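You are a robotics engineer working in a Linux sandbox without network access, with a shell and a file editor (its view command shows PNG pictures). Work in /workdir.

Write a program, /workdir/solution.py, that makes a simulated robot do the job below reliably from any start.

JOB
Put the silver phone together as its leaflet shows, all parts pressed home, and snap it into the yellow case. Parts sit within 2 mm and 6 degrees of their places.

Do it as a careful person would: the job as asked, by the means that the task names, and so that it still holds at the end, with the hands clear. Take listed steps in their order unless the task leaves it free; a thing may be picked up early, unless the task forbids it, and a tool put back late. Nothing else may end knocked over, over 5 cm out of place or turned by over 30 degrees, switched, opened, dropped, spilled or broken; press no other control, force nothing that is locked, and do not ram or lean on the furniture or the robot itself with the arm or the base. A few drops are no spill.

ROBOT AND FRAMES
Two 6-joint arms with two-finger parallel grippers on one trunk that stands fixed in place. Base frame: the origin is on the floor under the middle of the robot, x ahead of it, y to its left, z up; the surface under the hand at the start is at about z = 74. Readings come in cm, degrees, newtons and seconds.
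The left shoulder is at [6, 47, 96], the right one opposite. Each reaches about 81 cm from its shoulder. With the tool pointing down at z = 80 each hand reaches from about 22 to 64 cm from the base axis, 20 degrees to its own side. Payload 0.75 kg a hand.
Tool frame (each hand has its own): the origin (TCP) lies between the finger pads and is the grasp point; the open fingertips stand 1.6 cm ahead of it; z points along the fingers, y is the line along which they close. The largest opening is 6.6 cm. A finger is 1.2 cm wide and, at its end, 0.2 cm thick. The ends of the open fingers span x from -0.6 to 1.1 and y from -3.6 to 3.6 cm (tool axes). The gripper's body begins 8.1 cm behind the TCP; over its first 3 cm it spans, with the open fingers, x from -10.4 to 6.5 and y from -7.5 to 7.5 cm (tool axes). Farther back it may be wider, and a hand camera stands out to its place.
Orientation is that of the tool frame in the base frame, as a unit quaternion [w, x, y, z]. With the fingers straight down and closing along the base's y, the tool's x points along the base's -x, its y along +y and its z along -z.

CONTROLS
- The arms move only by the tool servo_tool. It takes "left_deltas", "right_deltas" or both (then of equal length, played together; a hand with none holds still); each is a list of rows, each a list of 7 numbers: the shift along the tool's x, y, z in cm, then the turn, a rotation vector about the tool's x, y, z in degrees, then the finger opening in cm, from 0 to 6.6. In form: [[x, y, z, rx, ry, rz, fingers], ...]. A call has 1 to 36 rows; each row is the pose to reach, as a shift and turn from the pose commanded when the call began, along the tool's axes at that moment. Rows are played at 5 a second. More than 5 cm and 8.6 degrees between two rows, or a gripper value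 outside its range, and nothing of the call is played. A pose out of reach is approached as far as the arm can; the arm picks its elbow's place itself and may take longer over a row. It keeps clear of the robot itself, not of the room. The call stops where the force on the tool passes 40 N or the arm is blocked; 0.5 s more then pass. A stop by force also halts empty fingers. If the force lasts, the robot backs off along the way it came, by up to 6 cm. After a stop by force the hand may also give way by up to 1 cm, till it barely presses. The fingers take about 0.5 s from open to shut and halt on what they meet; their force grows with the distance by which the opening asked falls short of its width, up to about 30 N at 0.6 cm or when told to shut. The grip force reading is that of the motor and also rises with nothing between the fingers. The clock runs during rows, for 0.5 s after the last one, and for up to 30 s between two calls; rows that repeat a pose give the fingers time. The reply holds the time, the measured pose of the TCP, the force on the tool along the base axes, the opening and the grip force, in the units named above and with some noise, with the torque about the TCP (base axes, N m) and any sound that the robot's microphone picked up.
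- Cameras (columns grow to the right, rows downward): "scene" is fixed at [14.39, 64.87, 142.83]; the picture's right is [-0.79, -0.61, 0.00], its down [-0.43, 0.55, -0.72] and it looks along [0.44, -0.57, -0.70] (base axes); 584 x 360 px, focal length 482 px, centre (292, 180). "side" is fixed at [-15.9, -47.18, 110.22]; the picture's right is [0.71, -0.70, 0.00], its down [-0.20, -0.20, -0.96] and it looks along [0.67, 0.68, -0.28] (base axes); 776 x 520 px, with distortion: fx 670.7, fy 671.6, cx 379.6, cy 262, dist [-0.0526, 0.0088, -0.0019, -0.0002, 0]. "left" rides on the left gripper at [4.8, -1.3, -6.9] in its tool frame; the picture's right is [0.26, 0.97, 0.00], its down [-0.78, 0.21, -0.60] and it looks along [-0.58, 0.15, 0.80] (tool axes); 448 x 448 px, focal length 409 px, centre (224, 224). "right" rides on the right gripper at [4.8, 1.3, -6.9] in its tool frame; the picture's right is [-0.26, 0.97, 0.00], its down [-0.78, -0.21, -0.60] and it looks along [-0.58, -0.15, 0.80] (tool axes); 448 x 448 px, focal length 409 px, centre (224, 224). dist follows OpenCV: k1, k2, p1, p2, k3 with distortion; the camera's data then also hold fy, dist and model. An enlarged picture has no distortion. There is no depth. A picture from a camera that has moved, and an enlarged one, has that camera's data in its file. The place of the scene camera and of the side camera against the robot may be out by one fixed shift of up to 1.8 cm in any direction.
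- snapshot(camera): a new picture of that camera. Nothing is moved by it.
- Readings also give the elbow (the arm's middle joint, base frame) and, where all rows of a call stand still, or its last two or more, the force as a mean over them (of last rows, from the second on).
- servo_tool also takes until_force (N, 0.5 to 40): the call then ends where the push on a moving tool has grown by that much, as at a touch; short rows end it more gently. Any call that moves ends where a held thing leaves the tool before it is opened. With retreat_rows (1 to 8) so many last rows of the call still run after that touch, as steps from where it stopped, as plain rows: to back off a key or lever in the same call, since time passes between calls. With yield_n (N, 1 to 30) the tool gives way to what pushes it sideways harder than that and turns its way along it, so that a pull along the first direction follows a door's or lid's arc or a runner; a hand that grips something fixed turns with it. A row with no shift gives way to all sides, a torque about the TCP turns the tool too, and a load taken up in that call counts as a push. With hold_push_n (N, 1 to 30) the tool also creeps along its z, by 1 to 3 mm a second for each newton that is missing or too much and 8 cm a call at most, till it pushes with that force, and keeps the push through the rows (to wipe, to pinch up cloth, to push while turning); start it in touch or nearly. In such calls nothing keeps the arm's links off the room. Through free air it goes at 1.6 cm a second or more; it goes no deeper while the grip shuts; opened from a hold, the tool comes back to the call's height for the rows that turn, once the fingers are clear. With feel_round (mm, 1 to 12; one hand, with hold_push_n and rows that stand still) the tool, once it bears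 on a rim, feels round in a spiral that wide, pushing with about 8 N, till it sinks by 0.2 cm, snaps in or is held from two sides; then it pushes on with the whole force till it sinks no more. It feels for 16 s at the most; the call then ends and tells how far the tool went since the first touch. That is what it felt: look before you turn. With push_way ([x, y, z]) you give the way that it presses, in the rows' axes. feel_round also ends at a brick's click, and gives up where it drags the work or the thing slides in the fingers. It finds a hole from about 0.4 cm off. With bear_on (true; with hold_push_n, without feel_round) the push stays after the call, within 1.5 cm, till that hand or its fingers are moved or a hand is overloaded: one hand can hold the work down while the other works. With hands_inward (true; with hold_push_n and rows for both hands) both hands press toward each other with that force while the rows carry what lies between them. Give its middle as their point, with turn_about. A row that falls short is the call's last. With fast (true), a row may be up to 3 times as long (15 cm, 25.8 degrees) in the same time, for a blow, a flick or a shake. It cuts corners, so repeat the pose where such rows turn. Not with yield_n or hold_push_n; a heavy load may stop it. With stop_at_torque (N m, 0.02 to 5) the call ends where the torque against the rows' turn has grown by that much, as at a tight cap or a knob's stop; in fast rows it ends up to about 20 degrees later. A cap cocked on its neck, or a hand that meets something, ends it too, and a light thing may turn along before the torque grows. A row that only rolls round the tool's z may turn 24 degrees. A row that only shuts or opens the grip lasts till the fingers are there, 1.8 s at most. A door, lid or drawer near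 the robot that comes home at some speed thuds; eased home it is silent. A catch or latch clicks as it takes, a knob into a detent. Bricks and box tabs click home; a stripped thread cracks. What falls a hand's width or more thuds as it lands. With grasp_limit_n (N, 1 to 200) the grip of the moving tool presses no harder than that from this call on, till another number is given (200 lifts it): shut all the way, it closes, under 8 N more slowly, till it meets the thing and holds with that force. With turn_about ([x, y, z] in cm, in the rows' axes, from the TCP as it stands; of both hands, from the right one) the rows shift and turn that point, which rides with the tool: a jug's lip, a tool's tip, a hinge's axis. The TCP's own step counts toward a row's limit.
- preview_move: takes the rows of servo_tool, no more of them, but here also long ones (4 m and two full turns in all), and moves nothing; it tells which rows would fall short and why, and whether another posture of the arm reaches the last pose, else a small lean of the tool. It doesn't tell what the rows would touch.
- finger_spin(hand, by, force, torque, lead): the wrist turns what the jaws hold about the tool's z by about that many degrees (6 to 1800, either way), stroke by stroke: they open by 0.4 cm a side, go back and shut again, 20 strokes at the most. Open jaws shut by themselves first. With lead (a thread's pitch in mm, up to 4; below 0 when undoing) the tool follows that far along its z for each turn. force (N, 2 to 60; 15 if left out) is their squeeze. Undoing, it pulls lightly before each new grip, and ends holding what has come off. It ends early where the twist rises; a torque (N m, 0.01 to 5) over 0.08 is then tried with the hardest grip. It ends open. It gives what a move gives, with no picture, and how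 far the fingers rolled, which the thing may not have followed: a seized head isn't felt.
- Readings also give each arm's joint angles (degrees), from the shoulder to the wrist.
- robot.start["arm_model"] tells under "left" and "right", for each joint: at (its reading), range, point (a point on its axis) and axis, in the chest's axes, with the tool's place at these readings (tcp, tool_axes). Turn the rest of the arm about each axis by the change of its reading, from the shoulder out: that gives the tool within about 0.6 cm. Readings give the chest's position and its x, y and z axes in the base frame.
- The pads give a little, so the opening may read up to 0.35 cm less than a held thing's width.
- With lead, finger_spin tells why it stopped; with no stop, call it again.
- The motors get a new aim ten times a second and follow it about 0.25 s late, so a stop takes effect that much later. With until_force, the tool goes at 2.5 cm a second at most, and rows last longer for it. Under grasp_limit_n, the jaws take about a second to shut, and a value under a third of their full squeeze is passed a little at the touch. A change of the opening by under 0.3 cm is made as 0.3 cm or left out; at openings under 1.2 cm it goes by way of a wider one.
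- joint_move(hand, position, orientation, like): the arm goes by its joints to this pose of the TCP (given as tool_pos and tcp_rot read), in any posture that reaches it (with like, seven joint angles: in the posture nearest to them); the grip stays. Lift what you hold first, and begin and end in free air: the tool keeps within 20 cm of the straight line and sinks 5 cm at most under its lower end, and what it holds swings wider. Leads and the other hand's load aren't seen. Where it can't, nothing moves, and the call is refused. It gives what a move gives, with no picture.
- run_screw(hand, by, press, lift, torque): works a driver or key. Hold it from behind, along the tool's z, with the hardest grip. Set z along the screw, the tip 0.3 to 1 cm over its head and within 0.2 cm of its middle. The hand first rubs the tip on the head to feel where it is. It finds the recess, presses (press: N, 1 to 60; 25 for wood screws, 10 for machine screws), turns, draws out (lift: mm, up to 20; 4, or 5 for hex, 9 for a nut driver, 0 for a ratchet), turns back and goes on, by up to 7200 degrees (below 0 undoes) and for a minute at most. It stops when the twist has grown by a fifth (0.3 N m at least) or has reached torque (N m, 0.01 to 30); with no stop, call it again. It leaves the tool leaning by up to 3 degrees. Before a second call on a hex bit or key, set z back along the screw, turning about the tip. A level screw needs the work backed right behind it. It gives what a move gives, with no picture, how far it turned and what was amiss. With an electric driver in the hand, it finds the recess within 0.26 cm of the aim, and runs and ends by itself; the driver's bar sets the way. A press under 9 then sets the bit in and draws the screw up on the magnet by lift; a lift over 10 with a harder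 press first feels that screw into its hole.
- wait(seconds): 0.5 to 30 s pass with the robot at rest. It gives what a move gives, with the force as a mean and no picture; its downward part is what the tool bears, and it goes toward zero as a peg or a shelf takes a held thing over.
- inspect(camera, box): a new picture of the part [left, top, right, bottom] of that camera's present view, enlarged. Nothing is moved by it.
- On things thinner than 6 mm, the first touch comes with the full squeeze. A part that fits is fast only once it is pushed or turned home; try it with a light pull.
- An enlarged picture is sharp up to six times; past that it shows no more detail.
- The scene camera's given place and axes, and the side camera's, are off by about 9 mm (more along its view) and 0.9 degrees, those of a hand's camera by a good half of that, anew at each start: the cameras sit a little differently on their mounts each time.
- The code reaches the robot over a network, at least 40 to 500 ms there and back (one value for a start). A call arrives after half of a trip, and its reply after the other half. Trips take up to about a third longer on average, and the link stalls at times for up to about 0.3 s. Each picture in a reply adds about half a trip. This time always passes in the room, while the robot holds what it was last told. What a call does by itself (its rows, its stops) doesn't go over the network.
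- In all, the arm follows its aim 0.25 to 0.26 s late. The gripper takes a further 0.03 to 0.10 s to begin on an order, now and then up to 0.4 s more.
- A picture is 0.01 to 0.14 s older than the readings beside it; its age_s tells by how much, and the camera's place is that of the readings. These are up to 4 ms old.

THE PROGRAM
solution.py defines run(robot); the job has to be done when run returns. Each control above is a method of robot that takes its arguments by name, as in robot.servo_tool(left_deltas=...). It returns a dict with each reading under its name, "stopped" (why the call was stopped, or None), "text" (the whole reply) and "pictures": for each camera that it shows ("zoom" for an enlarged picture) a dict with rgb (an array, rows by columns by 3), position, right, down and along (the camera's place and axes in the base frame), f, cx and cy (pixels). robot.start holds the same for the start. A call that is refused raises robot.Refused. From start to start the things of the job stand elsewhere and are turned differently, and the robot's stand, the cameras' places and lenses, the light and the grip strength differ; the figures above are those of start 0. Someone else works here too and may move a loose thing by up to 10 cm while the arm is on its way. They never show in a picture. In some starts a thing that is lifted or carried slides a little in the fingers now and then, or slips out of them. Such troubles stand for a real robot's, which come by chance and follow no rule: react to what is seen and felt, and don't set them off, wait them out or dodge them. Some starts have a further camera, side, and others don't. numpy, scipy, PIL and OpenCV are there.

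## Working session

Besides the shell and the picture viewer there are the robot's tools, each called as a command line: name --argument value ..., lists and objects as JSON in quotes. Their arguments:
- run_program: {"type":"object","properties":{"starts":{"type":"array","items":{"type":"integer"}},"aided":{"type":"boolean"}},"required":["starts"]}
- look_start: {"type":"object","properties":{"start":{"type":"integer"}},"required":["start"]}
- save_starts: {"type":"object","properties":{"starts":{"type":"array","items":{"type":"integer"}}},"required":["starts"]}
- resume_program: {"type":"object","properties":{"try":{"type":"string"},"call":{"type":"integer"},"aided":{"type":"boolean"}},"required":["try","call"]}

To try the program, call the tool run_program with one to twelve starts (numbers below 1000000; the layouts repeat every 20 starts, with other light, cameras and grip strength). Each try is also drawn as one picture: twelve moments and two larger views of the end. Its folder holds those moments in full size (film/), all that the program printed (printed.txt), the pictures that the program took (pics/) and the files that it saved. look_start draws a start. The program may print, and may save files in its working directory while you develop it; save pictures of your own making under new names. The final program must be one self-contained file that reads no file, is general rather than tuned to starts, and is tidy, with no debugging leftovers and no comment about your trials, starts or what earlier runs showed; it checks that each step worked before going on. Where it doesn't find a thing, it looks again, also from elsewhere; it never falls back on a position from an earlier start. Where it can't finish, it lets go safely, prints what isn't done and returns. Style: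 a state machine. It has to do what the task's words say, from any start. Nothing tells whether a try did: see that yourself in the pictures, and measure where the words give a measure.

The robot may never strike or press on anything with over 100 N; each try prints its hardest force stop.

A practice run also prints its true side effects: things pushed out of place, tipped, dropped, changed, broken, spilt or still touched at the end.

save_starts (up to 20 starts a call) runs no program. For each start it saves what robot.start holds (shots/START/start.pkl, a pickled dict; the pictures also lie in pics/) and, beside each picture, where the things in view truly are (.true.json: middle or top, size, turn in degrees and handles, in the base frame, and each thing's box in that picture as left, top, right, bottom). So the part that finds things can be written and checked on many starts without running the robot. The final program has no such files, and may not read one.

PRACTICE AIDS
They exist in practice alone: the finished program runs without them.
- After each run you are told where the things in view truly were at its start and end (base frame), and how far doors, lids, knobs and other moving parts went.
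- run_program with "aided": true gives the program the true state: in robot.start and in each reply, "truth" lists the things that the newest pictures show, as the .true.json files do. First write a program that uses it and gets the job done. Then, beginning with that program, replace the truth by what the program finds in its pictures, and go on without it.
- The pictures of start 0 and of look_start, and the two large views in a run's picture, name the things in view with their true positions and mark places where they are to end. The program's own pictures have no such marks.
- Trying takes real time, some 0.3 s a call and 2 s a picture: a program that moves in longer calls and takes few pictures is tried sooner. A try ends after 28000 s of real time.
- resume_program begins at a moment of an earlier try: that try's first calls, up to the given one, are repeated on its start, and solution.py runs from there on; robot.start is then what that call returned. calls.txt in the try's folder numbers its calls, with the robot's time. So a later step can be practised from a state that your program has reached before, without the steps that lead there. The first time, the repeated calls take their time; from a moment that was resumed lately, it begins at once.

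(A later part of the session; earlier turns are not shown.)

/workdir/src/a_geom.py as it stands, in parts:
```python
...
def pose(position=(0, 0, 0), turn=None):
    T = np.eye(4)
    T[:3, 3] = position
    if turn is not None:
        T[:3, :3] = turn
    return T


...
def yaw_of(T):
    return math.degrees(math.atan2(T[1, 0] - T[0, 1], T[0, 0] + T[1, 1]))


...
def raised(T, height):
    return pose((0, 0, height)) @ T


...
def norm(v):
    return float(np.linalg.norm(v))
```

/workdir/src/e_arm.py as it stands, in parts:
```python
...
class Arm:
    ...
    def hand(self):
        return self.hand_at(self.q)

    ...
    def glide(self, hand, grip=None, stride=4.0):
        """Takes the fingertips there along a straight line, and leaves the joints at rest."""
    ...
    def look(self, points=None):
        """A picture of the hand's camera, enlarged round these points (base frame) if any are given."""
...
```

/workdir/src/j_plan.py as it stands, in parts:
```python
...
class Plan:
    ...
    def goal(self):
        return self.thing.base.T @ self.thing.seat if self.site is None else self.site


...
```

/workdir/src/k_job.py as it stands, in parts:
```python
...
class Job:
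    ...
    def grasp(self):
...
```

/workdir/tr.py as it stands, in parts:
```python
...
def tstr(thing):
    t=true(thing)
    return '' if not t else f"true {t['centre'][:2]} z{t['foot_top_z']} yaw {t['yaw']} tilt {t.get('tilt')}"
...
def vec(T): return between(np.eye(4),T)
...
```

```bash
cd /workdir && cat src/d_things.py src/a_geom.py; cat tr.py rs.sh patch.py
```

```text
# ---------------------------------------------------------------- the things of the job
# Each thing's origin is the middle of its underside. Once put together, all have their axes alike.

TABLE = 74.0
BOARD_TOP, RISER_TOP = 0.47, 1.3            # parts lie ready on foam risers, which stand on two boards
FLOOR, RIB, RIM = 0.107, 0.337, 0.626       # heights within the frame
CASE_FLOOR, CASE_WALL = 0.15, 0.86
DOWN = pose(turn=np.diag([-1.0, 1, -1]))    # a hand that points down
OPEN = 6.6
LEANS = (0, 12, -12, 22, -22, 29, -29, 35, -35)

POCKETS = {
    "camera": (-5.151, 1.252, 1.768, 2.271), "earpiece": (-5.150, -1.248, 1.467, 2.170),
    "logic": (-2.901, 0, 2.267, 5.069), "battery": (1.293, 0, 5.762, 5.068), "speaker": (5.191, 1.530, 1.667, 1.708),
    "charger": (5.189, -0.231, 1.664, 1.526), "motor": (5.190, -1.761, 1.664, 1.224),
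}


@dataclass
class Grasp:
    hand: np.ndarray        # in the thing's axes
    width: float
    opening: float          # of the jaws on their way down
    lean: float
    bite: float             # how far the fingertips reach down the sides
    cost: float
    pinches: bool = True    # or else the jaws stay wide open, and one finger pushes


def grasps(outline, turns, bite, shifts=(0,), wall=None, drawback=0, rooms=(1.4, 0.7, 0.3)):
    """Ways to take a block with this outline between the fingertips: across its whole width, or by one wall that thick."""
    middle, size = outline.corners.mean(0), np.ptp(outline.corners, axis=0)
    for turn, shift, lean in itertools.product(turns, shifts, LEANS):
        width = size[1 if turn % 180 == 0 else 0]
        for side in (0,) if wall is None else (-1, 1):
            place = (shift, side * (width - (wall or 0)) / 2, 0.3 * abs(math.sin(math.radians(lean))) - bite)
            hand = flat(*middle, outline.z, turn) @ pose(place, rot([0, lean, 0])) @ DOWN
            cost = drawback + 0.06 * abs(lean) + 0.25 * abs(shift)
            for room in rooms:
                yield Grasp(hand, wall or width, min(OPEN, (wall or width) + room), lean, bite, cost + 0.55 / room - 0.39)


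def prods(outline, shifts):
    """Ways to set one finger against that edge of a block which has come to rest on a rib."""
    edge = replace(outline, z=outline.z + (RIB - FLOOR) / 2)
    return [replace(grasp, pinches=False) for span in (5.75, 3.2) if span > np.ptp(outline.corners, axis=0).max()
            for grasp in grasps(edge, (0, 90, 180, 270), 0.22, shifts, span, 1, (0.45,))]


def block(corners, low, high):
    return [[*corners.min(0), low], [*corners.max(0), high]]


def walls(sx, sy, thick, height):
    x, y = sx / 2, sy / 2
    return [[[-x, -y, 0], [x, thick - y, height]], [[-x, y - thick, 0], [x, y, height]],
            [[-x, -y, 0], [thick - x, y, height]], [[x - thick, -y, 0], [x, y, height]]]


def ribs(sx, sy):
    """The frame's inside, but for its pockets."""
    xs = sorted({-sx / 2, sx / 2, *[round(x + side * w / 2, 1) for x, _, w, _ in POCKETS.values() for side in (-1, 1)]})
        cuts = [y + side * h / 2 for x, y, w, h in POCKETS.values() if abs(a + b - 2 * x) < w for side in (-1, 1)]
        ys = sorted([-sy / 2, sy / 2, *cuts])
        yield from ([[a, c, 0], [b, d, RIB]] for c, d in zip(ys[::2], ys[1::2]))


class Thing:
    """How a thing looks (outlines, blocks), what room it takes (solids), how it is held and where it belongs."""

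    def __init__(self, key, name, size, outlines, spacing, blocks=(), solids=None, turns=360):
        self.key, self.name, self.size, self.turns = key, name, np.array(size), turns
        self.outlines, self.blocks, self.spacing = outlines, list(blocks), spacing
        self.shape = Shape(outlines, spacing, blocks)
        self.solids = solids or [block(box(0, 0, *size[:2]), 0, size[2])]
        self.grasps, self.prods, self.squeeze, self.snaps = [], [], 10, True
        self.slack = np.array((0.2, 2) if self.wide else (0.12, 3))     # cm and degrees by which a push may find it off its seat
        self.base, self.seat, self.drop = None, None, 0.0
        self.T, self.lost, self.level, self.half_seen = None, True, False, False
        self.face_down, self.reverse = False, None      # shape, solids, grasps and symmetry the other way up

    def belongs(self, base, place, drop):
        """Its seat in another thing, and the least height over that seat from which it is let go."""
        self.base, self.seat, self.drop = base, pose(place), drop

    @property
    def wide(self):
        return self.size.max() > 10

    def corners(self, grow=0.0):
        x, y, h = self.size[0] / 2 + grow, self.size[1] / 2 + grow, self.size[2]
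        return np.array([(a, b, c) for c in (0, h) for a, b in [(x, y), (-x, y), (-x, -y), (x, -y)]])

    def footprint(self, grow=0.0, T=None):
        return carry(self.T if T is None else T, self.corners(grow)[:4])[:, :2].astype(np.float32)

    def turn_over(self):
        """From now on the thing is taken to lie the other way up."""
        (self.shape, self.solids, self.grasps, self.turns), self.reverse = self.reverse, (self.shape, self.solids, self.grasps, self.turns)
        self.face_down = not self.face_down

    def outlines_beside(self, part):
        """Those that still show with this part in its seat."""
        return [o for o in self.outlines if part.key not in (o.tag, "screen")]

    def take_in(self, part):
        """From now on the part is a piece of this thing."""
        x, y, z = part.seat[:3, 3]
        added = part.outlines if part.size.max() > 5.5 else part.outlines[1:]
        self.outlines = self.outlines_beside(part) + [
            replace(o, corners=o.corners + (x, y), z=o.z + z, foot=o.foot and o.foot + z) for o in added]
        self.shape = Shape(self.outlines, self.spacing, self.blocks)
        self.solids = self.solids + list(np.array(part.solids) + (x, y, z))
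        self.size[2] = max(self.size[2], z + part.size[2])
        self.grasps = [grasp for grasp in self.grasps if grasp.width > 1]       # now too heavy to be held by one wall


def make_board():
    return Thing("board", "parts board", (17, 17, BOARD_TOP), [Outline(box(0, 0, 17, 17, 0.4), BOARD_TOP, "light")], 0.4, turns=90)


def make_riser(size):
    """The foam under a part of this size."""
    sx, sy, height = size[0] - 0.5, size[1] - 0.5, RISER_TOP - BOARD_TOP
    return Thing("riser", "riser", (sx, sy, height), [Outline(box(0, 0, sx, sy), height, "pink")], 0.2, turns=180)


def make_case():
    outlines = [Outline(box(0, 0, 13.293, 6.375, 1.12), 0.823, "yellow", 0.243),
                Outline(box(-5.157, 1.247, 1.71, 1.71), 0.17, "blue", 0.128, True, "frame")]
    solids = walls(13.3, 6.38, 0.21, CASE_WALL) + [block(box(0, 0, 13.3, 6.38), 0, CASE_FLOOR)]
    case = Thing("case", "yellow case", (13.3, 6.38, CASE_WALL), outlines, 0.2, walls(13.1, 6.2, 0.12, 0.8), solids)
    case.grasps = [*grasps(outlines[0], (0, 180), 0.42, (0, -2, 2, -4, 4), 0.2), *grasps(outlines[0], (90, 270), 0.42, wall=0.2)]
    case.squeeze = 20
    return case


def make_frame(case):
    outlines = [Outline(box(*place), RIB, "light", FLOOR, True, key) for key, place in POCKETS.items()]
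    outlines += [Outline(box(-2.901, 0, 1.206, 3.008), FLOOR, "warm", tag="logic"),
                 Outline(disc(-5.150, 1.252, 0.606), FLOOR, "dark", tag="camera"),
                 Outline(box(0, 0, 12.46, 5.56, 0.75), RIM, "dark"),
                 Outline(box(0, 0, 12.78, 5.885, 0.9), RIM, "warm", weight=0.5)]
    rim = walls(12.78, 5.885, 0.16, RIM)
    bends = [block(np.array([(6.3, 2.85), corner]) * sides, 0, RIM)
             for corner in [(5.7, 2.67), (5.92, 2.47), (6.11, 2.27)] for sides in itertools.product((1, -1), repeat=2)]
    solids = [*rim, *bends, *ribs(12.78, 5.885), block(outlines[-1].corners, 0, FLOOR)]
    frame = Thing("frame", "phone", (12.78, 5.885, RIM), outlines, 0.15, rim, solids)
    frame.grasps = [*grasps(outlines[-1], (0, 180), 0.43, (0, -1.2, 1.2, -2.4, 2.4)), *grasps(outlines[-1], (0, 180), 0.25, (0.6,), 0.16, 6),
                    *grasps(outlines[-1], (90, 270), 0.3, (-1.4, 1.4), 0.16, 12)]
    frame.squeeze, frame.slack[0] = 22, 0.4
    frame.belongs(case, (0, 0, CASE_FLOOR), CASE_WALL - CASE_FLOOR + 0.13)
    return frame


def make_parts(frame):
    """The parts, in the leaflet's order."""
    def part(key, name, size, outlines, spacing=0.07, raised=(), turns=360, bite=0.29, shifts=(0, -0.3, 0.3)):
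        blocks = [block(outlines[k].corners, outlines[0].z, outlines[k].z) for k in raised]
        thing = Thing(key, name, size, outlines, spacing, blocks, turns=turns)
        ways = (0, 180) if size[0] > OPEN else (0, 90, 180, 270)
        thing.grasps = list(grasps(outlines[0], ways, bite, shifts))
        back = Outline(outlines[0].corners, size[2], "any", size[2] + outlines[0].foot - outlines[0].z)
        thing.reverse = Shape([back], spacing), thing.solids, list(grasps(back, ways, 0.27)), 180
        if key in POCKETS:
            thing.belongs(frame, (*POCKETS[key][:2], FLOOR), RIB - FLOOR + 0.05)
            thing.prods = [] if raised else prods(outlines[0], shifts)
        return thing

    logic = part("logic", "logic board", (2.2, 5.0, 0.29), [
        Outline(box(0, 0, 2.202, 5.004, 0.1), 0.087, "green", 0.05), Outline(box(0, 1.555, 1.815, 1.512), 0.284, "light"),
        Outline(box(-0.403, -0.095, 0.903, 1.295), 0.29, "dark", 0.087, tag="shield", weight=0.3),
        Outline(box(0.601, -0.097, 0.418, 1.315), 0.287, "warm", tag="shield"),
        Outline(box(0.101, -1.951, 1.324, 0.817), 0.278, "red")], 0.1, (1, 2, 3, 4))
    shield = part("shield", "shield lid", (1.9, 1.67, 0.11), [
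        Outline(box(0, 0, 1.893, 1.668, 0.15), 0.106, "any", 0.05), Outline(box(-0.468, 0, 0.296, 0.9), 0.21, "yellow", 0.106),
        Outline(box(0.348, 0, 0.875, 0.89), 0.375, "any")], raised=(1, 2))
    earpiece = part("earpiece", "earpiece", (1.4, 2.1, 0.37), [
        Outline(box(0, 0, 1.404, 2.105, 0.1), 0.341, "dark", 0.05, weight=0.3), Outline(box(0, 0, 0.614, 1.414), 0.376, "light"),
        Outline(box(0, 0, 0.305, 1.106), 0.376, "dark")], turns=180)
    camera = part("camera", "camera module", (1.7, 2.2, 0.42), [
        Outline(box(0, 0, 1.694, 2.192, 0.1), 0.401, "any", 0.05), Outline(box(0.381, 0, 0.865, 0.905), 0.43, "warm"),
        Outline(box(0.6, 0, 0.302, 0.996), 0.431, "dark")])
    charger = part("charger", "charging board", (1.6, 1.46, 0.39), [
        Outline(box(0, 0, 1.605, 1.459, 0.1), 0.096, "navy", 0.05), Outline(box(-0.451, 0, 0.31, 0.92), 0.222, "yellow", 0.096),
        Outline(box(0.351, 0, 0.86, 0.893), 0.396, "warm")], raised=(1, 2))
    for board in (logic, charger):
        board.solids = [block(o.corners, 0, o.z) for o in board.outlines]
    logic.grasps += grasps(logic.outlines[1], (90, 270), 0.18, drawback=3)
    charger.grasps += grasps(charger.outlines[2], (0, 180), 0.28, drawback=2, rooms=(0.3,))
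    motor = part("motor", "vibration motor", (1.6, 1.165, 0.37), [
        Outline(box(0, 0, 1.603, 1.166, 0.1), 0.355, "warm", 0.05), Outline(box(0, 0, 1.018, 0.617), 0.376, "blue")], turns=180)
    speaker = part("speaker", "loudspeaker", (1.6, 1.64, 0.4), [
        Outline(box(0, 0, 1.601, 1.643, 0.1), 0.378, "dark", 0.05, weight=0.3), Outline(disc(0, 0, 0.614), 0.411, "light"),
        Outline(disc(0, 0, 0.319)[::2], 0.411, "dark")], turns=180)
    battery = part("battery", "battery", (5.69, 4.99, 0.41), [
        Outline(box(0, 0, 5.69, 4.99, 0.12), 0.413, "red", 0.056), Outline(box(2.353, 0, 0.812, 4.804), 0.413, "green"),
        Outline(box(2.405, -1.207, 0.379, 1.087), 0.413, "dark")], 0.15, bite=0.32, shifts=(0, -0.8, 0.8, -1.6, 1.6))
    screen = part("screen", "screen", (12.64, 5.744, 0.305), [
        Outline(box(0, 0, 12.64, 5.744, 0.8), 0.305, "any", 0.144),
        Outline(np.array([(-5.829, -1.158), (-5.829, -2.594), (-4.331, -2.594)]), 0.305, "yellow"),
        Outline(box(-6.003, 0, 0.213, 1.34, 0.08), 0.305, "light")], 0.15, shifts=(0, -1.2, 1.2, -2.4, 2.4))
    shield.belongs(frame, (-2.9, -0.1, 0.39), 0.1)
    screen.belongs(frame, (0, 0, 0.54), 0.3)
    battery.squeeze = screen.squeeze = 16
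    shield.slack[0] = 0.1
    for tight in (earpiece, motor, speaker):
        tight.snaps, tight.slack = False, np.array((0.055, 2.5))
    return [logic, shield, earpiece, camera, charger, motor, speaker, battery, screen]
import copy
import itertools
import math
from dataclasses import dataclass, replace

import cv2
import numpy as np
from scipy.optimize import least_squares
from scipy.spatial.transform import Rotation


# ---------------------------------------------------------------- rigid motions (cm, degrees)

def pose(position=(0, 0, 0), turn=None):
    T = np.eye(4)
    T[:3, 3] = position
    if turn is not None:
        T[:3, :3] = turn
    return T


def inv(T):
    return pose(-T[:3, :3].T @ T[:3, 3], T[:3, :3].T)


def rot(vector):
    return cv2.Rodrigues(np.radians(np.asarray(vector, float)))[0]


def rotvec(R):
    return Rotation.from_matrix(R[:3, :3]).as_rotvec(degrees=True)


def flat(x, y, z, yaw):
    return pose((x, y, z), rot([0, 0, yaw]))


def yaw_of(T):
    return math.degrees(math.atan2(T[1, 0] - T[0, 1], T[0, 0] + T[1, 1]))


def tilt_of(T):
    return math.degrees(math.acos(np.clip(T[2, 2], -1, 1)))


def wrap(angle):
    return (angle + 180) % 360 - 180


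def carry(T, points):
    return np.asarray(points, float) @ T[:3, :3].T + T[:3, 3]


def nudge(T, step):
    """T shifted and turned along its own axes."""
    return T @ pose(step[:3], rot(step[3:]))


def between(A, B):
    """The shift and turn, along A's axes, that lead from A to B."""
    D = inv(A) @ B
    return np.r_[D[:3, 3], rotvec(D)]


def raised(T, height):
    return pose((0, 0, height)) @ T


def backed(T, distance):
    return T @ pose((0, 0, -distance))


def norm(v):
    return float(np.linalg.norm(v))
from dev import *
import dev,os,traceback
CFG=json.load(open('/workdir/cfg.json')) if os.path.exists('/workdir/cfg.json') else {}
LOG=[]; IMS=[]; LAB=[]
def log(*a):
    s=' '.join(str(x) for x in a); open('log.txt','a').write(s+'\n')
class Counted:
    def __init__(s,robot,n=0):
        s.robot,s.n,s.start,s.Refused=robot,n,robot.start,robot.Refused; s.truth={t['name']:t for t in robot.start.get('truth',[])}; s.clock=robot.start['clock']; s.pics=0; s.when={}
    def __getattr__(s,k):
        f=getattr(s.robot,k)
        def g(**kw):
            s.n+=1
            try: r=f(**kw)
            except s.Refused as e: log('  [%d] refused'%s.n,e); raise
            s.clock=r.get('clock',s.clock); s.pics+=k in('snapshot','inspect'); s.last=r
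            for t in r.get('truth',[]): s.truth[t['name']]=t; s.when[t['name']]=s.n
            if r.get('stopped'): log('  [%d] stopped:'%s.n,r['stopped'])
            for l in r.get('text','').split('\n'):
                if l.startswith('heard'): log('  [%d]'%s.n,l)
            return r
        return g
NAMES={'frame':'silver phone frame','case':'yellow phone case','logic':'green logic board','shield':'steel shield lid','earpiece':'earpiece speaker','camera':'camera module','charger':'blue charging board','motor':'vibration motor','speaker':'square loudspeaker','battery':'slim red battery','screen':'black touch screen'}
J=[None]
def true(thing):
    r=J[0].robot; t=r.truth.get(NAMES.get(thing.key)) or next((v for k,v in r.truth.items() if thing.key in k),None)
    return t
def tstr(thing):
    t=true(thing)
    return '' if not t else f"true {t['centre'][:2]} z{t['foot_top_z']} yaw {t['yaw']} tilt {t.get('tilt')}"
def pstr(T): return f"({T[0,3]:.2f},{T[1,3]:.2f},{T[2,3]:.2f}) yaw {yaw_of(T):.1f} tilt {tilt_of(T):.1f}"
def show(im,label): IMS.append(im); LAB.append(f'{J[0].robot.n} {label}')
_note=Bench.note
def note(self,picture,thing,found,*a,**k):
    old=thing.T; T=_note(self,picture,thing,found,*a,**k)
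    log(f'  [{J[0].robot.n}] see {thing.key} s{found.score:.2f} v{found.seen:.2f}',pstr(T),'' if old is None else f'moved {between(old,T)}',tstr(thing))
    if len(found.found)==len(thing.shape.top): show(draw(picture,thing.shape,found.T,found.found,False,400),thing.key)
    else: show(draw(picture,thing.shape,found.T,None,False,400),thing.key)
    return T
Bench.note=note
_match=Bench.match
def match(self,picture,thing,*a,**k):
    try: return _match(self,picture,thing,*a,**k)
    except Lost:
        p,sh,f=max(RF[-3:],key=lambda r:r[2].merit); log('  measure failed',thing.key,round(f.score,2),round(f.seen,2),tstr(thing))
        show(draw(p,sh,f.T,f.found,False,400),'LOST '+thing.key); raise
Bench.match=match
def vec(T): return between(np.eye(4),T)
_fuse=dev.fuse
def fuse(a,b):
    T=_fuse(a,b); log('  FUSED',vec(a.T),vec(b.T),'=>',vec(T),tstr(J[0].steps[0])); return T
dev.fuse=fuse
_follow=Bench.follow
def follow(self,arm,thing,T,*a,**k):
    RF.clear(); R=_follow(self,arm,thing,T,*a,**k); p,sh,f=RF[0]; show(draw(p,sh,f.T,f.found,False,400),'follow '+thing.key)
    log(f'  [{arm.robot.n}] follow {thing.key} s{f.score:.2f} v{f.seen:.2f}',between(T,R)); return R
Bench.follow=follow
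_refine=dev.refine; RF=[]
def refine(picture,shape,*a,**k):
    f=_refine(picture,shape,*a,**k); RF.append((picture,shape,f)); del RF[:-12]; return f
dev.refine=refine
_lal=Job.look_at_load
def look_at_load(self,*a,**k):
    old=self.arm.held; RF.clear()
    try: return _lal(self,*a,**k)
    finally:
        if RF:
            p,sh,f=max(RF,key=lambda r:r[2].merit); show(draw(p,sh,f.T,f.found,False,400),'held')
            log(f'  [{self.robot.n}] held s{f.score:.2f} v{f.seen:.2f} moved',between(old,self.arm.held),'opening',self.arm.opening,pstr(self.arm.hand@self.arm.held),tstr(self.arm.load))
Job.look_at_load=look_at_load
_ease=Arm.ease; MISSED=set()
def ease(self,hand,across,upward,point=(0,0,0),*a,**k):
    job=J[0]; key=self.load and self.load.key
    if key in str(CFG.get('miss','')).split(',') and sys._getframe(1).f_code.co_name=='lower' and job.plan.site is None and key not in MISSED:
        rng=np.random.default_rng(int(abs(job.robot.start['left_tool_pos'][0])*1000)+len(key)*7+ord(key[0])+CFG.get('seed',0)); ang=rng.choice(8)*np.pi/4; d=rng.uniform(.12,.2)*np.array([np.cos(ang),np.sin(ang),0])
        hand=pose(job.seat[:3,:3]@d)@hand; MISSED.add(key); log('  MISS on purpose',key,d)
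    n=self.robot.n; m=lambda:np.r_[carry(hand,point)-carry(self.hand,point),between(self.hand,hand)[5]]; m0=m()
    r=_ease(self,hand,across,upward,point,*a,**k); log(f'  [{self.robot.n}] ease {self.robot.n-n} calls',m0,'->',m(),r); return r
Arm.ease=ease
_bear=Arm.bear_down
def bear_down(self,hand,forces):
    n=self.robot.n; r=_bear(self,hand,forces); force=forces[self.robot.n-n-2]; log(f'  [{self.robot.n}] bear {force}',self.hand[:3,3]-hand[:3,3],'low %.2f'%(r-hand[2,3]),REC[-2]['force']); return r
Arm.bear_down=bear_down
_play=Arm.play; REC=[]
def play(self,aims,grip=None,**o):
    q0,t0,A=self.q,self.clock,self.solve(self.aim,self.q); aims=list(aims); Q=[]
    for T in aims: Q.append(self.solve(T,Q[-1] if Q else A))
    try: return _play(self,aims,grip,**o)
    finally:
        l=self.robot.last
        REC.append(dict(n=self.robot.n,side=self.side,t0=t0,t=self.clock,q0=q0,q=self.q,aim0=A,aims=np.array(Q),raw=np.array(l[self.side+'_joint angles'])[JOINTS],force=self.force,torque=np.array(l[self.side+'_torque']),load=self.load and self.load.key,who=sys._getframe(1).f_code.co_name,J=self.chain(self.q)[1],tool=self.tool))
Arm.play=play
_peer=Bench.peer; VIEWS=[]
def peer(self,*a,**k):
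    p=_peer(self,*a,**k)
    if p is not None and CFG.get('views'): VIEWS.append(p)
    return p
Bench.peer=peer
_clasp=Arm.clasp
def clasp(self,grasp,squeeze):
    _clasp(self,grasp,squeeze); log(f'  [{self.robot.n}] clasp',self.side,'width %.2f'%grasp.width,'opening',self.opening,'force',self.robot.last[self.side+'_gripper_force'])
Arm.clasp=clasp
_sf=Job.sight_face
def sight_face(self,face,T,*a):
    RF.clear()
    try:
        R=_sf(self,face,T,*a); log(f'  [{self.robot.n}] face',between(T,R),'in hand',vec(inv(self.helper.hand)@R@DOWN)); return R
    finally:
        p,sh,f=max(RF,key=lambda r:r[2].merit); show(draw(p,sh,f.T,f.found,False,400),'face %.2f'%f.score)
Job.sight_face=sight_face
_park=Bench.park
def park(self,arm):
    _park(self,arm); job=J[0]
    if sys._getframe(1).f_code.co_name=='part_hands' and job.arm.load: job.look_at_load(0.25); log('   grip',job.robot.last.get(job.arm.side+'_gripper_force'))
Bench.park=park
def attach(job,r):
    job.robot=r
    for a in job.bench.arms: a.robot=r
def flush(name):
    if IMS:
        sheet(IMS,name+'.jpg',min(4,len(IMS)),400,LAB); IMS.clear(); LAB.clear()
class Stop(Exception): pass
def traced(name):
    f=getattr(Job,name)
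    def g(self):
        r=self.robot; attach(self,None)
        pickle.dump((self,name,r.truth),open(f'ck_{r.n}.pkl','wb')) if r.n!=getattr(r,'saved',-1) else None
        r.saved=r.n; attach(self,r)
        key=self.steps[0].key if self.steps else '-'
        if CFG.get('until')==f'{name} {key}' or CFG.get('until')==key or r.clock>CFG.get('clock',1e9) or self.setbacks>=CFG.get('setbacks',99): raise Stop
        log(f'[{r.n}] t={r.clock:.0f} {name.upper()} {key}'); t=time.process_time(); n=r.n
        try: return f(self)
        except (Trouble,r.Refused) as e: log('  TROUBLE',e); print(f'[{r.n}] {name} {key}:',end=' '); raise
        finally:
            flush(f's{n:04d}_{name}_{key}')
            if name=='check' and self.lie is not None: log('  LIE',key,vec(self.lie),'true tilt',(true(self.steps[0]) or {}).get('tilt'))
            if name=='choose' and self.plan:
                p=self.plan; log(f'  plan {p.thing.key} {p.arm.side} turn {yaw_of(p.grasp.hand@DOWN):.0f} at {p.grasp.hand[:3,3]} lean {p.grasp.lean} room {p.grasp.opening-p.grasp.width:.1f} bite {p.grasp.bite:.2f} cost {p.cost:.2f}','seat' if p.site is None else 'site '+pstr(p.site),f'cpu {time.process_time()-t:.1f}')
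    g.__name__=name; g.plain=f; setattr(Job,name,g)
for _n in CFG.get('states','survey choose size_up grasp lower check set_right press next_step back_off put_back slide offer take_over finish').split():
    if hasattr(Job,_n): traced(_n)
def go(robot):
    if CFG.get('run'):
        if CFG.get('calls'): CFG['run'],CFG['call']=[(a,int(b)) for a,b in (x.split(':') for x in CFG['calls'].split(',')) if os.path.basename(os.getcwd()).split('_')[1]==a.split('_')[1]][0]
        job,name,truth=pickle.load(open(f"/workdir/runs/{CFG['run']}/ck_{CFG['call']}.pkl",'rb')); r=Counted(robot,CFG['call']); r.truth={**truth,**r.truth}; attach(job,r)

        if os.path.exists('/workdir/patch.py'): exec(open('/workdir/patch.py').read(),{**globals(),'job':job})
        state=getattr(job,CFG.get("state") or name)
    else: r=Counted(robot); job=Job(r); state=None
    J[0]=job
    try: job.run(state)
    except Stop: print('stopped by cfg')
    except Exception: traceback.print_exc(); flush('crash')
    pickle.dump(REC,open('rec.pkl','wb'))
    if VIEWS:
        attach(job,None)
        for p in VIEWS: p.blurs={}; p.rgb=p.rgb.astype(np.uint8)
        pickle.dump((job,VIEWS),open('views.pkl','wb'))
    print('calls',r.n,'pics',r.pics,'clock',round(r.clock))
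#!/bin/bash
# usage: rs.sh key=value ...   (run=, call=, until=, state=, setbacks=, clock=)
python3 - "$@" <<'P'
import sys,json
d={}
for a in sys.argv[1:]:
    k,v=a.split('=',1); d[k]=int(v) if v.isdigit() else v
json.dump(d,open('/workdir/cfg.json','w')); print(d)
P
cat > /workdir/solution.py <<'P'
import sys; sys.path.insert(0,'/workdir')
import tr
def run(robot): tr.go(robot)
P
def drag(job,force,extra):
    thing=job.steps[0]; b=job.bench; lie=job.lie
    arm,hand=job.planner.poke(job.seat@pose((*lie[:2,3],lie[2,3]+thing.size[2])),job.arm); job.arm=arm
    way=-job.seat[:3,:3]@(lie[:3,3]*(1,1,0)); d=norm(way); way/=d
    b.hover(arm,hand,2.5,0); arm.glide(raised(hand,1.3),stride=1.2); arm.glide(raised(hand,.45),stride=.5); arm.ease(raised(hand,.35),.1,.25,turn=5)
    q=arm.angles_for(hand); Jt=np.degrees(arm.levers(hand[:3,3]).T); lead=Jt@(0,0,-1)/STIFFNESS
    go=lambda goals: arm.play([arm.command(g,np.clip((g-arm.q)/.4,-1,1)) for g in goals])
    go([q+p*lead for p in [*np.linspace(0,force,6),force]]); p0=arm.hand[:3,3].copy(); print('down',p0-hand[:3,3],arm.force)
    for side in range(2,20,2):
        go([q+force*lead+side*Jt@way/STIFFNESS]*2); m=(arm.hand[:3,3]-p0); print(side,'moved %.2f dz %.2f'%(m@way,m[2]),arm.force)
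        if m@way>d+extra: break
    q=arm.q; go([q+s*force*lead for s in (.6,.3,0)]); arm.glide(raised(arm.hand,2),stride=1)
    print('frame before',pstr(b.frame.T)); job.pressings=0; job.check(); print('LIE',vec(job.lie),'frame',pstr(b.frame.T),tstr(thing))
def experiment():
    del job.experiment
    print('LIE',vec(job.lie),tstr(job.steps[0]))
    drag(job,5,0.1)
    if norm(job.lie[:2,3])>0.07: drag(job,15,0.1)
    if norm(job.lie[:2,3])>0.07: drag(job,25,0.1)
job.experiment=experiment
```

```bash
cd /workdir && cp -r src old/src_ctx11 && cat > patch.py <<'E'
def peel(arm,thing):
    frame=thing.base; hand=arm.hand
    way=hand[:3,1]*(1,1,0); way/=norm(way); way*=np.sign(way@(frame.T[:3,3]-hand[:3,3]))
    pivot=hand[:3,3]+way*arm.opening/2; axis=np.cross((0,0,1),way)
    def rep(tag):
        arm.look(); print(tag,'open',arm.opening,'force',arm.force,'| frame',tstr(frame),'| part',tstr(thing))
    rep('clasped')
    for k,ang in enumerate((6,12,18,24,30)):
        R=rot(axis*ang); goal=raised(pose(pivot-R@pivot,R)@hand,0.1+0.05*k)
        try: arm.glide(goal,stride=.5)
        except Trouble as e: print('trouble',e); break
        rep('peel %d dz %.2f'%(ang,(arm.hand[2,3]-goal[2,3])))
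    arm.glide(raised(arm.hand,0.6),stride=.5); rep('lift')
    arm.glide(raised(hand,1.2),stride=.5); rep('upright')
def experiment():
    del job.experiment
    thing=job.steps[0]
    print('LIE',vec(job.lie),tstr(thing))
    thing.T=thing.base.T@thing.seat@job.lie
    old=Arm.clasp
    def clasp2(self,grasp,squeeze):
        old(self,grasp,30); Arm.clasp=old; print('grasp turn',yaw_of(grasp.hand@DOWN),'lean',grasp.lean,'bite',grasp.bite); peel(self,thing)
    Arm.clasp=clasp2
    return job.choose
job.experiment=experiment
E
./rs.sh run=x calls=066_start72:181,066_start64:210,066_start61:236,066_start67:224 state=experiment until=camera setbacks=4
```

```text
{'run': 'x', 'calls': '066_start72:181,066_start64:210,066_start61:236,066_start67:224', 'state': 'experiment', 'until': 'camera', 'setbacks': 4}
```

resume_program --try "066_start72" --call 181 --aided true

```text
start 72: the program ran to its end; ended at 444 s after 131 calls; force stops 0; side effects: none; picture: runs/068_start72/film.png
truly, at the start (base frame, cm): yellow phone case middle [44.7, 6.7, 74.4], turned -85.0 degrees; earpiece speaker middle [31.2, 35.9, 75.5], turned -21.0 degrees; square loudspeaker middle [32.3, -12.4, 75.5], turned -120.0 degrees; vibration motor middle [30.6, -17.6, 75.5], turned -28.0 degrees; silver phone frame middle [32.8, 7.4, 74.3], turned -91.0 degrees; green logic board middle [34.9, 23.3, 75.4], turned -111.0 degrees; steel shield lid middle [38.2, 27.9, 75.4], turned -97.0 degrees; camera module middle [39.6, 32.7, 75.5], turned -120.0 degrees; blue charging board middle [34.0, -7.1, 75.5], turned -100.0 degrees; slim red battery middle [24.4, 14.8, 74.2], turned -143.0 degrees; black touch screen middle [40.4, -15.0, 75.4], turned -111.0 degrees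; square parts board middle [33.1, 29.3, 74.6], turned -111.0 degrees; square parts board middle [37.1, -13.9, 74.6], turned -108.0 degrees; smartphone leaflet middle [67.4, 17.1, 87.3], turned -74.0 degrees; green plug middle [42.2, 57.1, 74.5], turned -90.0 degrees
truly, at the end (base frame, cm): yellow phone case middle [44.9, 6.8, 74.4], turned -84.0 degrees; earpiece speaker middle [33.7, 12.9, 74.4], turned -68.0 degrees; square loudspeaker middle [32.3, -12.4, 75.5], turned -120.0 degrees; vibration motor middle [30.6, -17.6, 75.5], turned -28.0 degrees; silver phone frame middle [36.9, 8.7, 74.3], turned -69.0 degrees; green logic board middle [35.9, 11.4, 74.3], turned -69.0 degrees; steel shield lid middle [35.8, 11.3, 74.5], turned -69.0 degrees; camera module middle [39.6, 32.8, 75.5], turned -120.0 degrees; blue charging board middle [34.0, -7.1, 75.5], turned -100.0 degrees; slim red battery middle [24.4, 14.8, 74.2], turned -143.0 degrees; black touch screen middle [40.4, -15.0, 75.4], turned -111.0 degrees; square parts board middle [33.1, 29.4, 74.6], turned -111.0 degrees; square parts board middle [37.1, -13.9, 74.6], turned -108.0 degrees; blue silicone pad middle [37.0, -48.8, 75.4], turned -88.0 degrees; smartphone leaflet middle [67.4, 17.1, 87.3], turned -74.0 degrees; open red phone middle [45.2, -48.8, 75.6], turned -93.0 degrees
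LIE [-0.01 -0.15  0.18 -4.35 -0.77 -1.69] true [31.4, 12.7] z[74.2, 74.7] yaw -93.0 tilt 4
grasp turn 0.0 lean 0 bite 0.0700747230768902
clasped open 0.0 force [0.  0.5 0.1] | frame true [36.1, 7.4] z[74.0, 74.6] yaw -71.0 tilt 0 | part true [33.0, 11.8] z[74.1, 74.7] yaw -73.0 tilt 8
peel 6 dz 0.18 open 0.0 force [-0.4 -0.6 -0.5] | frame true [36.1, 7.4] z[74.0, 74.6] yaw -71.0 tilt 0 | part true [33.0, 11.8] z[74.1, 74.7] yaw -73.0 tilt 8
peel 12 dz 0.21 open 0.0 force [ 0.   1.6 -0.2] | frame true [36.1, 7.4] z[74.0, 74.6] yaw -71.0 tilt 0 | part true [33.0, 11.8] z[74.1, 74.7] yaw -73.0 tilt 8
peel 18 dz 0.32 open 0.0 force [-1.4  0.5  0.8] | frame true [36.1, 7.4] z[74.0, 74.6] yaw -71.0 tilt 0 | part true [33.0, 11.8] z[74.1, 74.7] yaw -73.0 tilt 8
peel 24 dz 0.30 open 0.0 force [-2.2  3.   1.4] | frame true [36.1, 7.4] z[74.0, 74.6] yaw -71.0 tilt 0 | part true [33.0, 11.8] z[74.1, 74.7] yaw -73.0 tilt 8
peel 30 dz 0.22 open 0.0 force [-0.3  1.   0.3] | frame true [36.1, 7.4] z[74.0, 74.6] yaw -71.0 tilt 0 | part true [33.0, 11.8] z[74.1, 74.7] yaw -73.0 tilt 8
lift open 0.0 force [ 4.7 -3.7 -1.1] | frame true [36.1, 7.4] z[74.0, 74.6] yaw -71.0 tilt 0 | part true [33.0, 11.8] z[74.1, 74.7] yaw -73.0 tilt 8
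upright open 0.0 force [ 3.9 -5.2 -1.5] | frame true [36.1, 7.4] z[74.0, 74.6] yaw -71.0 tilt 0 | part true [33.0, 11.8] z[74.1, 74.7] yaw -73.0 tilt 8
[211] grasp earpiece: Setback: the fingers missed the earpiece
[218] check earpiece: Setback: the phone isn't where it was
Not yet in its seat: earpiece
Not yet in its seat: earpiece
Not yet in its seat: earpiece
Not yet in its seat: earpiece
stopped by cfg
calls 312 pics 34 clock 444
```

```bash
cd /workdir && cat src/c_fingers.py | head -30; cat runs/068_start72/log.txt | head -40; grep -n "def box" -A12 src/b_vision.py; grep -n "class Outline" -A14 src/b_vision.py
```

```text
# ---------------------------------------------------------------- the fingers as the hand's camera sees them

TIP = pose((0.37, 0, 1.6))      # the hand's frame: the middle of the fingertips' ends, in the tool frame
TIP_HALF = 0.50                 # half a fingertip's width
TIP_THICK = 0.153
OUTER_EDGE = np.array([0.198, 0.4385, -1])      # ways in which a finger's long edges run back from its tip
FAR_EDGE = np.array([-0.344, 0.092, -1])


def finger_corners(opening):
    """Outer, inner and far corner of the tip of the finger on the +y side (hand axes)."""
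    y = opening / 2
    return np.array([[TIP_HALF, y + TIP_THICK, 0.02], [TIP_HALF, y, 0], [-TIP_HALF, y, 0]])


class FingerEdges:
    """The edges of both open fingers, made to be fitted like a Shape."""

    def __init__(self, opening):
        outer, inner, far = finger_corners(opening)
        rows = []
        for a, b, out, n in [(outer, inner, (0, 0, 1), 3), (inner, far, (0, -1, 0.5), 10),
                             (outer, outer + 2.2 * OUTER_EDGE, (0, 1, 0), 20), (far, far + 2.2 * FAR_EDGE, (0, -1, 0), 20)]:
            for t in np.linspace(0.3, 0.7, n) if n == 3 else np.linspace(0.08, 0.92, n):
                rows += [np.array([a + t * (b - a), (b - a) / norm(b - a), out]) * (1, side, 1) for side in (1, -1)]
        self.top, self.along, self.out = np.array(rows).transpose(1, 0, 2)
        self.key, self.weight = np.full(len(rows), KEYS.index("dark")), np.ones(len(rows))

[181] t=257 CHOOSE earpiece
  plan earpiece left turn 0 at [ 0.3  -0.    0.27] lean 0 room 1.4 bite 0.07 cost 12.52 seat cpu 0.1
[181] t=257 GRASP earpiece
  [184] see frame s0.92 v0.89 (31.36,7.32,74.06) yaw -91.0 tilt 0.2 moved [-0.01 -0.01  0.03  0.16  0.15 -0.13] true [32.7, 7.5] z[74.0, 74.6] yaw -91.0 tilt 0
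  [186] see frame s0.92 v0.80 (31.35,7.30,74.06) yaw -91.0 tilt 0.1 moved [ 0.02 -0.01  0.03 -0.07  0.09 -0.03] true [32.7, 7.5] z[74.0, 74.6] yaw -91.0 tilt 0
  [186] ease 0 calls [-0.07 -0.12 -0.04 -0.04] -> [-0.07 -0.12 -0.04 -0.04] -0.043975313880366684
  [190] ease 3 calls [-0.03 -0.05 -0.14 -0.13] -> [-0.05 -0.04 -0.02 -0.13] -0.01386414197649799
  [191] follow frame s0.91 v0.78 [-0.02 -0.02 -0.05 -0.01 -0.01  0.04]
  [193] ease 2 calls [-0.08 -0.02 -0.07 -0.16] -> [ 0.02 -0.01 -0.05 -0.09] -0.046269440769819425
  [194] follow frame s0.91 v0.77 [ 0.02 -0.    0.01  0.02 -0.   -0.03]
  [196] clasp left width 2.10 opening 0.0 force 26.1
  TROUBLE the fingers missed the earpiece
[211] t=290 BACK_OFF earpiece
[213] t=292 CHOOSE earpiece
  [216] see earpiece s1.00 v1.00 (31.67,11.59,74.29) yaw -72.4 tilt 7.7 moved [ 0.74  1.64 -1.16 -3.19 -2.21 20.18] true [33.0, 11.8] z[74.1, 74.7] yaw -73.0 tilt 8
  plan earpiece left turn 0 at [ 0.3  -0.    0.27] lean 0 room 1.4 bite 0.07 cost 12.52 seat cpu 0.6
[216] t=295 CHECK earpiece
  measure failed frame 0.07 0.54 true [36.1, 7.4] z[74.0, 74.6] yaw -71.0 tilt 0
  TROUBLE the phone isn't where it was
[218] t=298 BACK_OFF earpiece
[218] t=298 CHOOSE earpiece
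  [221] see frame s0.89 v1.00 (34.84,7.19,74.00) yaw -71.4 tilt 0.4 moved [ 0.05  3.49 -0.03  0.08 -0.44 19.56] true [36.1, 7.4] z[74.0, 74.6] yaw -71.0 tilt 0
  plan earpiece left turn 0 at [ 0.3  -0.    0.27] lean 0 room 1.4 bite 0.07 cost 12.52 seat cpu 1.3
[221] t=301 CHECK earpiece
  [223] see frame s0.90 v0.54 (34.79,7.23,74.01) yaw -71.2 tilt 0.3 moved [ 0.01 -0.03  0.01  0.13  0.29  0.17] true [36.1, 7.4] z[74.0, 74.6] yaw -71.0 tilt 0
  [223] see earpiece s0.99 v1.00 (31.67,11.62,74.31) yaw -72.3 tilt 7.6 moved [-0.04  0.05 -0.    0.1  -0.76 -0.14] true [33.0, 11.8] z[74.1, 74.7] yaw -73.0 tilt 8
  [226] see frame s0.97 v0.33 (34.79,7.22,74.00) yaw -71.3 tilt 0.3 moved [ 0.01 -0.   -0.01  0.17  0.26 -0.08] true [36.1, 7.4] z[74.0, 74.6] yaw -71.0 tilt 0
  [226] see earpiece s0.93 v1.00 (31.69,11.61,74.32) yaw -72.5 tilt 9.3 moved [ 0.    0.02  0.   -1.71  3.83  0.14] true [33.0, 11.8] z[74.1, 74.7] yaw -73.0 tilt 8
  FUSED [-0.01 -0.29  0.17 -7.57 -1.54 -1.15] [-0.01 -0.28  0.2  -9.07  2.51 -1.2 ] => [-0.01 -0.28  0.13 -7.69 -0.25 -1.24] true [33.0, 11.8] z[74.1, 74.7] yaw -73.0 tilt 8
  LIE earpiece [-0.01 -0.28  0.13 -7.69 -0.25 -1.24] true tilt 8
[226] t=312 SET_RIGHT earpiece
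[226] t=312 GRASP earpiece
  [229] see frame s0.82 v0.41 (34.81,7.22,74.01) yaw -71.1 tilt 0.1 moved [-0.    0.01 -0.   -0.   -0.1   0.14] true [36.1, 7.4] z[74.0, 74.6] yaw -71.0 tilt 0
  [231] see frame s0.95 v0.28 (34.79,7.20,74.00) yaw -71.2 tilt 0.2 moved [ 0.01 -0.02 -0.   -0.18 -0.06 -0.08] true [36.1, 7.4] z[74.0, 74.6] yaw -71.0 tilt 0
  [245] ease 13 calls [ 0.05 -0.03 -0.06  0.02] -> [-0.   -0.01 -0.02 -0.21] 0.07999176946863429
  [250] ease 5 calls [-0.   -0.01 -0.47 -0.21] -> [ 0.03 -0.06  0.    0.14] 0.018296633515504368
  [251] follow frame s0.98 v0.26 [-0.1  -0.03 -0.01 -0.03  0.01 -0.29]
[251] t=352 SLIDE earpiece
  [255] ease 3 calls [ 0.32  0.19 -0.03 -1.24] -> [-0.02  0.01 -0.05 -0.07] -0.03090572354096821
[257] t=361 CHECK earpiece
15:def box(x, y, sx, sy, r=0.0):
16-    """Corners, anticlockwise, of a rectangle with rounded corners."""
17-    points = []
18-    for k, (a, b) in enumerate([(1, 1), (-1, 1), (-1, -1), (1, -1)]):
19-        for t in np.radians(90 * k + (np.linspace(0, 90, 7) if r > 0.3 else np.array([0, 90] if r else [0]))):
20-            points.append((x + a * (sx / 2 - r) + r * math.cos(t), y + b * (sy / 2 - r) + r * math.sin(t)))
21-    return np.array(points)
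22-
23-
24-def disc(x, y, r):
25-    t = np.linspace(0, 2 * math.pi, 16, endpoint=False)
26-    return np.c_[x + r * np.cos(t), y + r * np.sin(t)]
27-
30:class Outline:
31-    """A closed edge at height z. A wall below it ends at 'foot'; seen from its open side, the edge shows there."""
32-    corners: np.ndarray
33-    z: float
34-    contrast: str
35-    foot: float = None
36-    hollow: bool = False
37-    tag: str = ""
38-    weight: float = 1.0
39-
40-
41-class Shape:
42-    """Points along a thing's outlines, and the blocks (low and high corner) of it that can hide them."""
43-
44-    def __init__(self, outlines, spacing, blocks=(), counts=None):
```

```bash
cd /workdir && tail -n +41 runs/068_start72/log.txt | grep -v "see frame" | cut -c1-220
```

```text
  [259] see earpiece s0.93 v1.00 (31.87,12.06,74.26) yaw -66.6 tilt 6.8 moved [ 0.1  -0.27  0.05 -6.32  1.29  1.93] true [33.2, 12.3] z[74.1, 74.8] yaw -67.0 tilt 8
  [262] see earpiece s0.96 v1.00 (31.88,12.03,74.31) yaw -66.7 tilt 10.0 moved [ 0.02  0.01  0.02 -2.63 -4.39 -0.3 ] true [33.2, 12.3] z[74.1, 74.8] yaw -67.0 tilt 8
  FUSED [-0.   -0.28  0.12 -6.51  1.26  1.59] [ 0.02 -0.28  0.2  -9.6  -3.24  1.57] => [ 0.02 -0.28  0.13 -6.95 -1.61  1.84] true [33.2, 12.3] z[74.1, 74.8] yaw -67.0 tilt 8
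  LIE earpiece [ 0.02 -0.28  0.13 -6.95 -1.61  1.84] true tilt 8
[262] t=370 SET_RIGHT earpiece
[262] t=370 GRASP earpiece
  [272] ease 5 calls [ 0.03  0.01 -0.32 -0.25] -> [-0.03  0.02 -0.04  0.11] -0.006546003113157894
  [279] ease 7 calls [-0.03  0.02 -0.5   0.11] -> [-0.   -0.01 -0.04  0.12] -0.016087013050992027
  [280] follow frame s0.86 v0.29 [-0.12 -0.02  0.03  0.04  0.06  0.04]
[280] t=394 SLIDE earpiece
  [282] ease 1 calls [0.36 0.3  0.02 1.7 ] -> [-0.02 -0.03 -0.03  0.07] 0.02050148028968124
[284] t=401 CHECK earpiece
  [286] see earpiece s0.93 v1.00 (32.20,12.41,74.30) yaw -66.7 tilt 5.9 moved [ 0.13 -0.22  0.12 -5.96 -0.86  1.39] true [33.5, 12.6] z[74.1, 74.8] yaw -67.0 tilt 8
  [289] see earpiece s0.96 v1.00 (32.14,12.35,74.40) yaw -66.8 tilt 8.1 moved [ 0.03 -0.08  0.05 -2.06  2.61 -0.13] true [33.5, 12.6] z[74.1, 74.8] yaw -67.0 tilt 8
  FUSED [ 0.01 -0.26  0.21 -5.97 -0.83  1.45] [ 0.04 -0.33  0.28 -7.99  1.55  1.2 ] => [ 0.01 -0.28  0.15 -7.    1.38  1.08] true [33.5, 12.6] z[74.1, 74.8] yaw -67.0 tilt 8
  LIE earpiece [ 0.01 -0.28  0.15 -7.    1.38  1.08] true tilt 8
[289] t=411 SET_RIGHT earpiece
[289] t=411 GRASP earpiece
  [296] ease 2 calls [-0.01  0.01 -0.25  0.06] -> [-0.02 -0.02 -0.02  0.18] -0.020248552554889443
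  [298] ease 2 calls [-0.02 -0.02 -0.5   0.18] -> [ 0.01 -0.06 -0.03  0.29] -0.03206874878678434
  [299] follow frame s0.98 v0.25 [-0.02 -0.05  0.   -0.11 -0.4  -0.13]
[299] t=424 SLIDE earpiece
  [305] ease 5 calls [0.29 0.16 0.01 0.86] -> [-0.01  0.01  0.01 -0.31] 0.013587023405932541
[307] t=435 CHECK earpiece
  [309] see earpiece s0.92 v1.00 (32.37,12.76,74.16) yaw -68.0 tilt 6.4 moved [-0.   -0.21  0.03 -5.7   2.74  1.52] true [33.7, 12.9] z[74.1, 74.8] yaw -68.0 tilt 7
  [312] see earpiece s0.98 v1.00 (32.32,12.74,74.30) yaw -68.3 tilt 9.8 moved [ 0.04 -0.04  0.1  -3.25 -5.79 -0.57] true [33.7, 12.9] z[74.1, 74.8] yaw -68.0 tilt 7
  FUSED [-0.02 -0.25  0.04 -5.81  2.34  1.37] [ 0.02 -0.29  0.17 -9.29 -3.37  1.18] => [ 0.02 -0.28  0.14 -6.89 -1.42  1.53] true [33.7, 12.9] z[74.1, 74.8] yaw -68.0 tilt 7
  LIE earpiece [ 0.02 -0.28  0.14 -6.89 -1.42  1.53] true tilt 7
[312] t=444 SET_RIGHT earpiece
```

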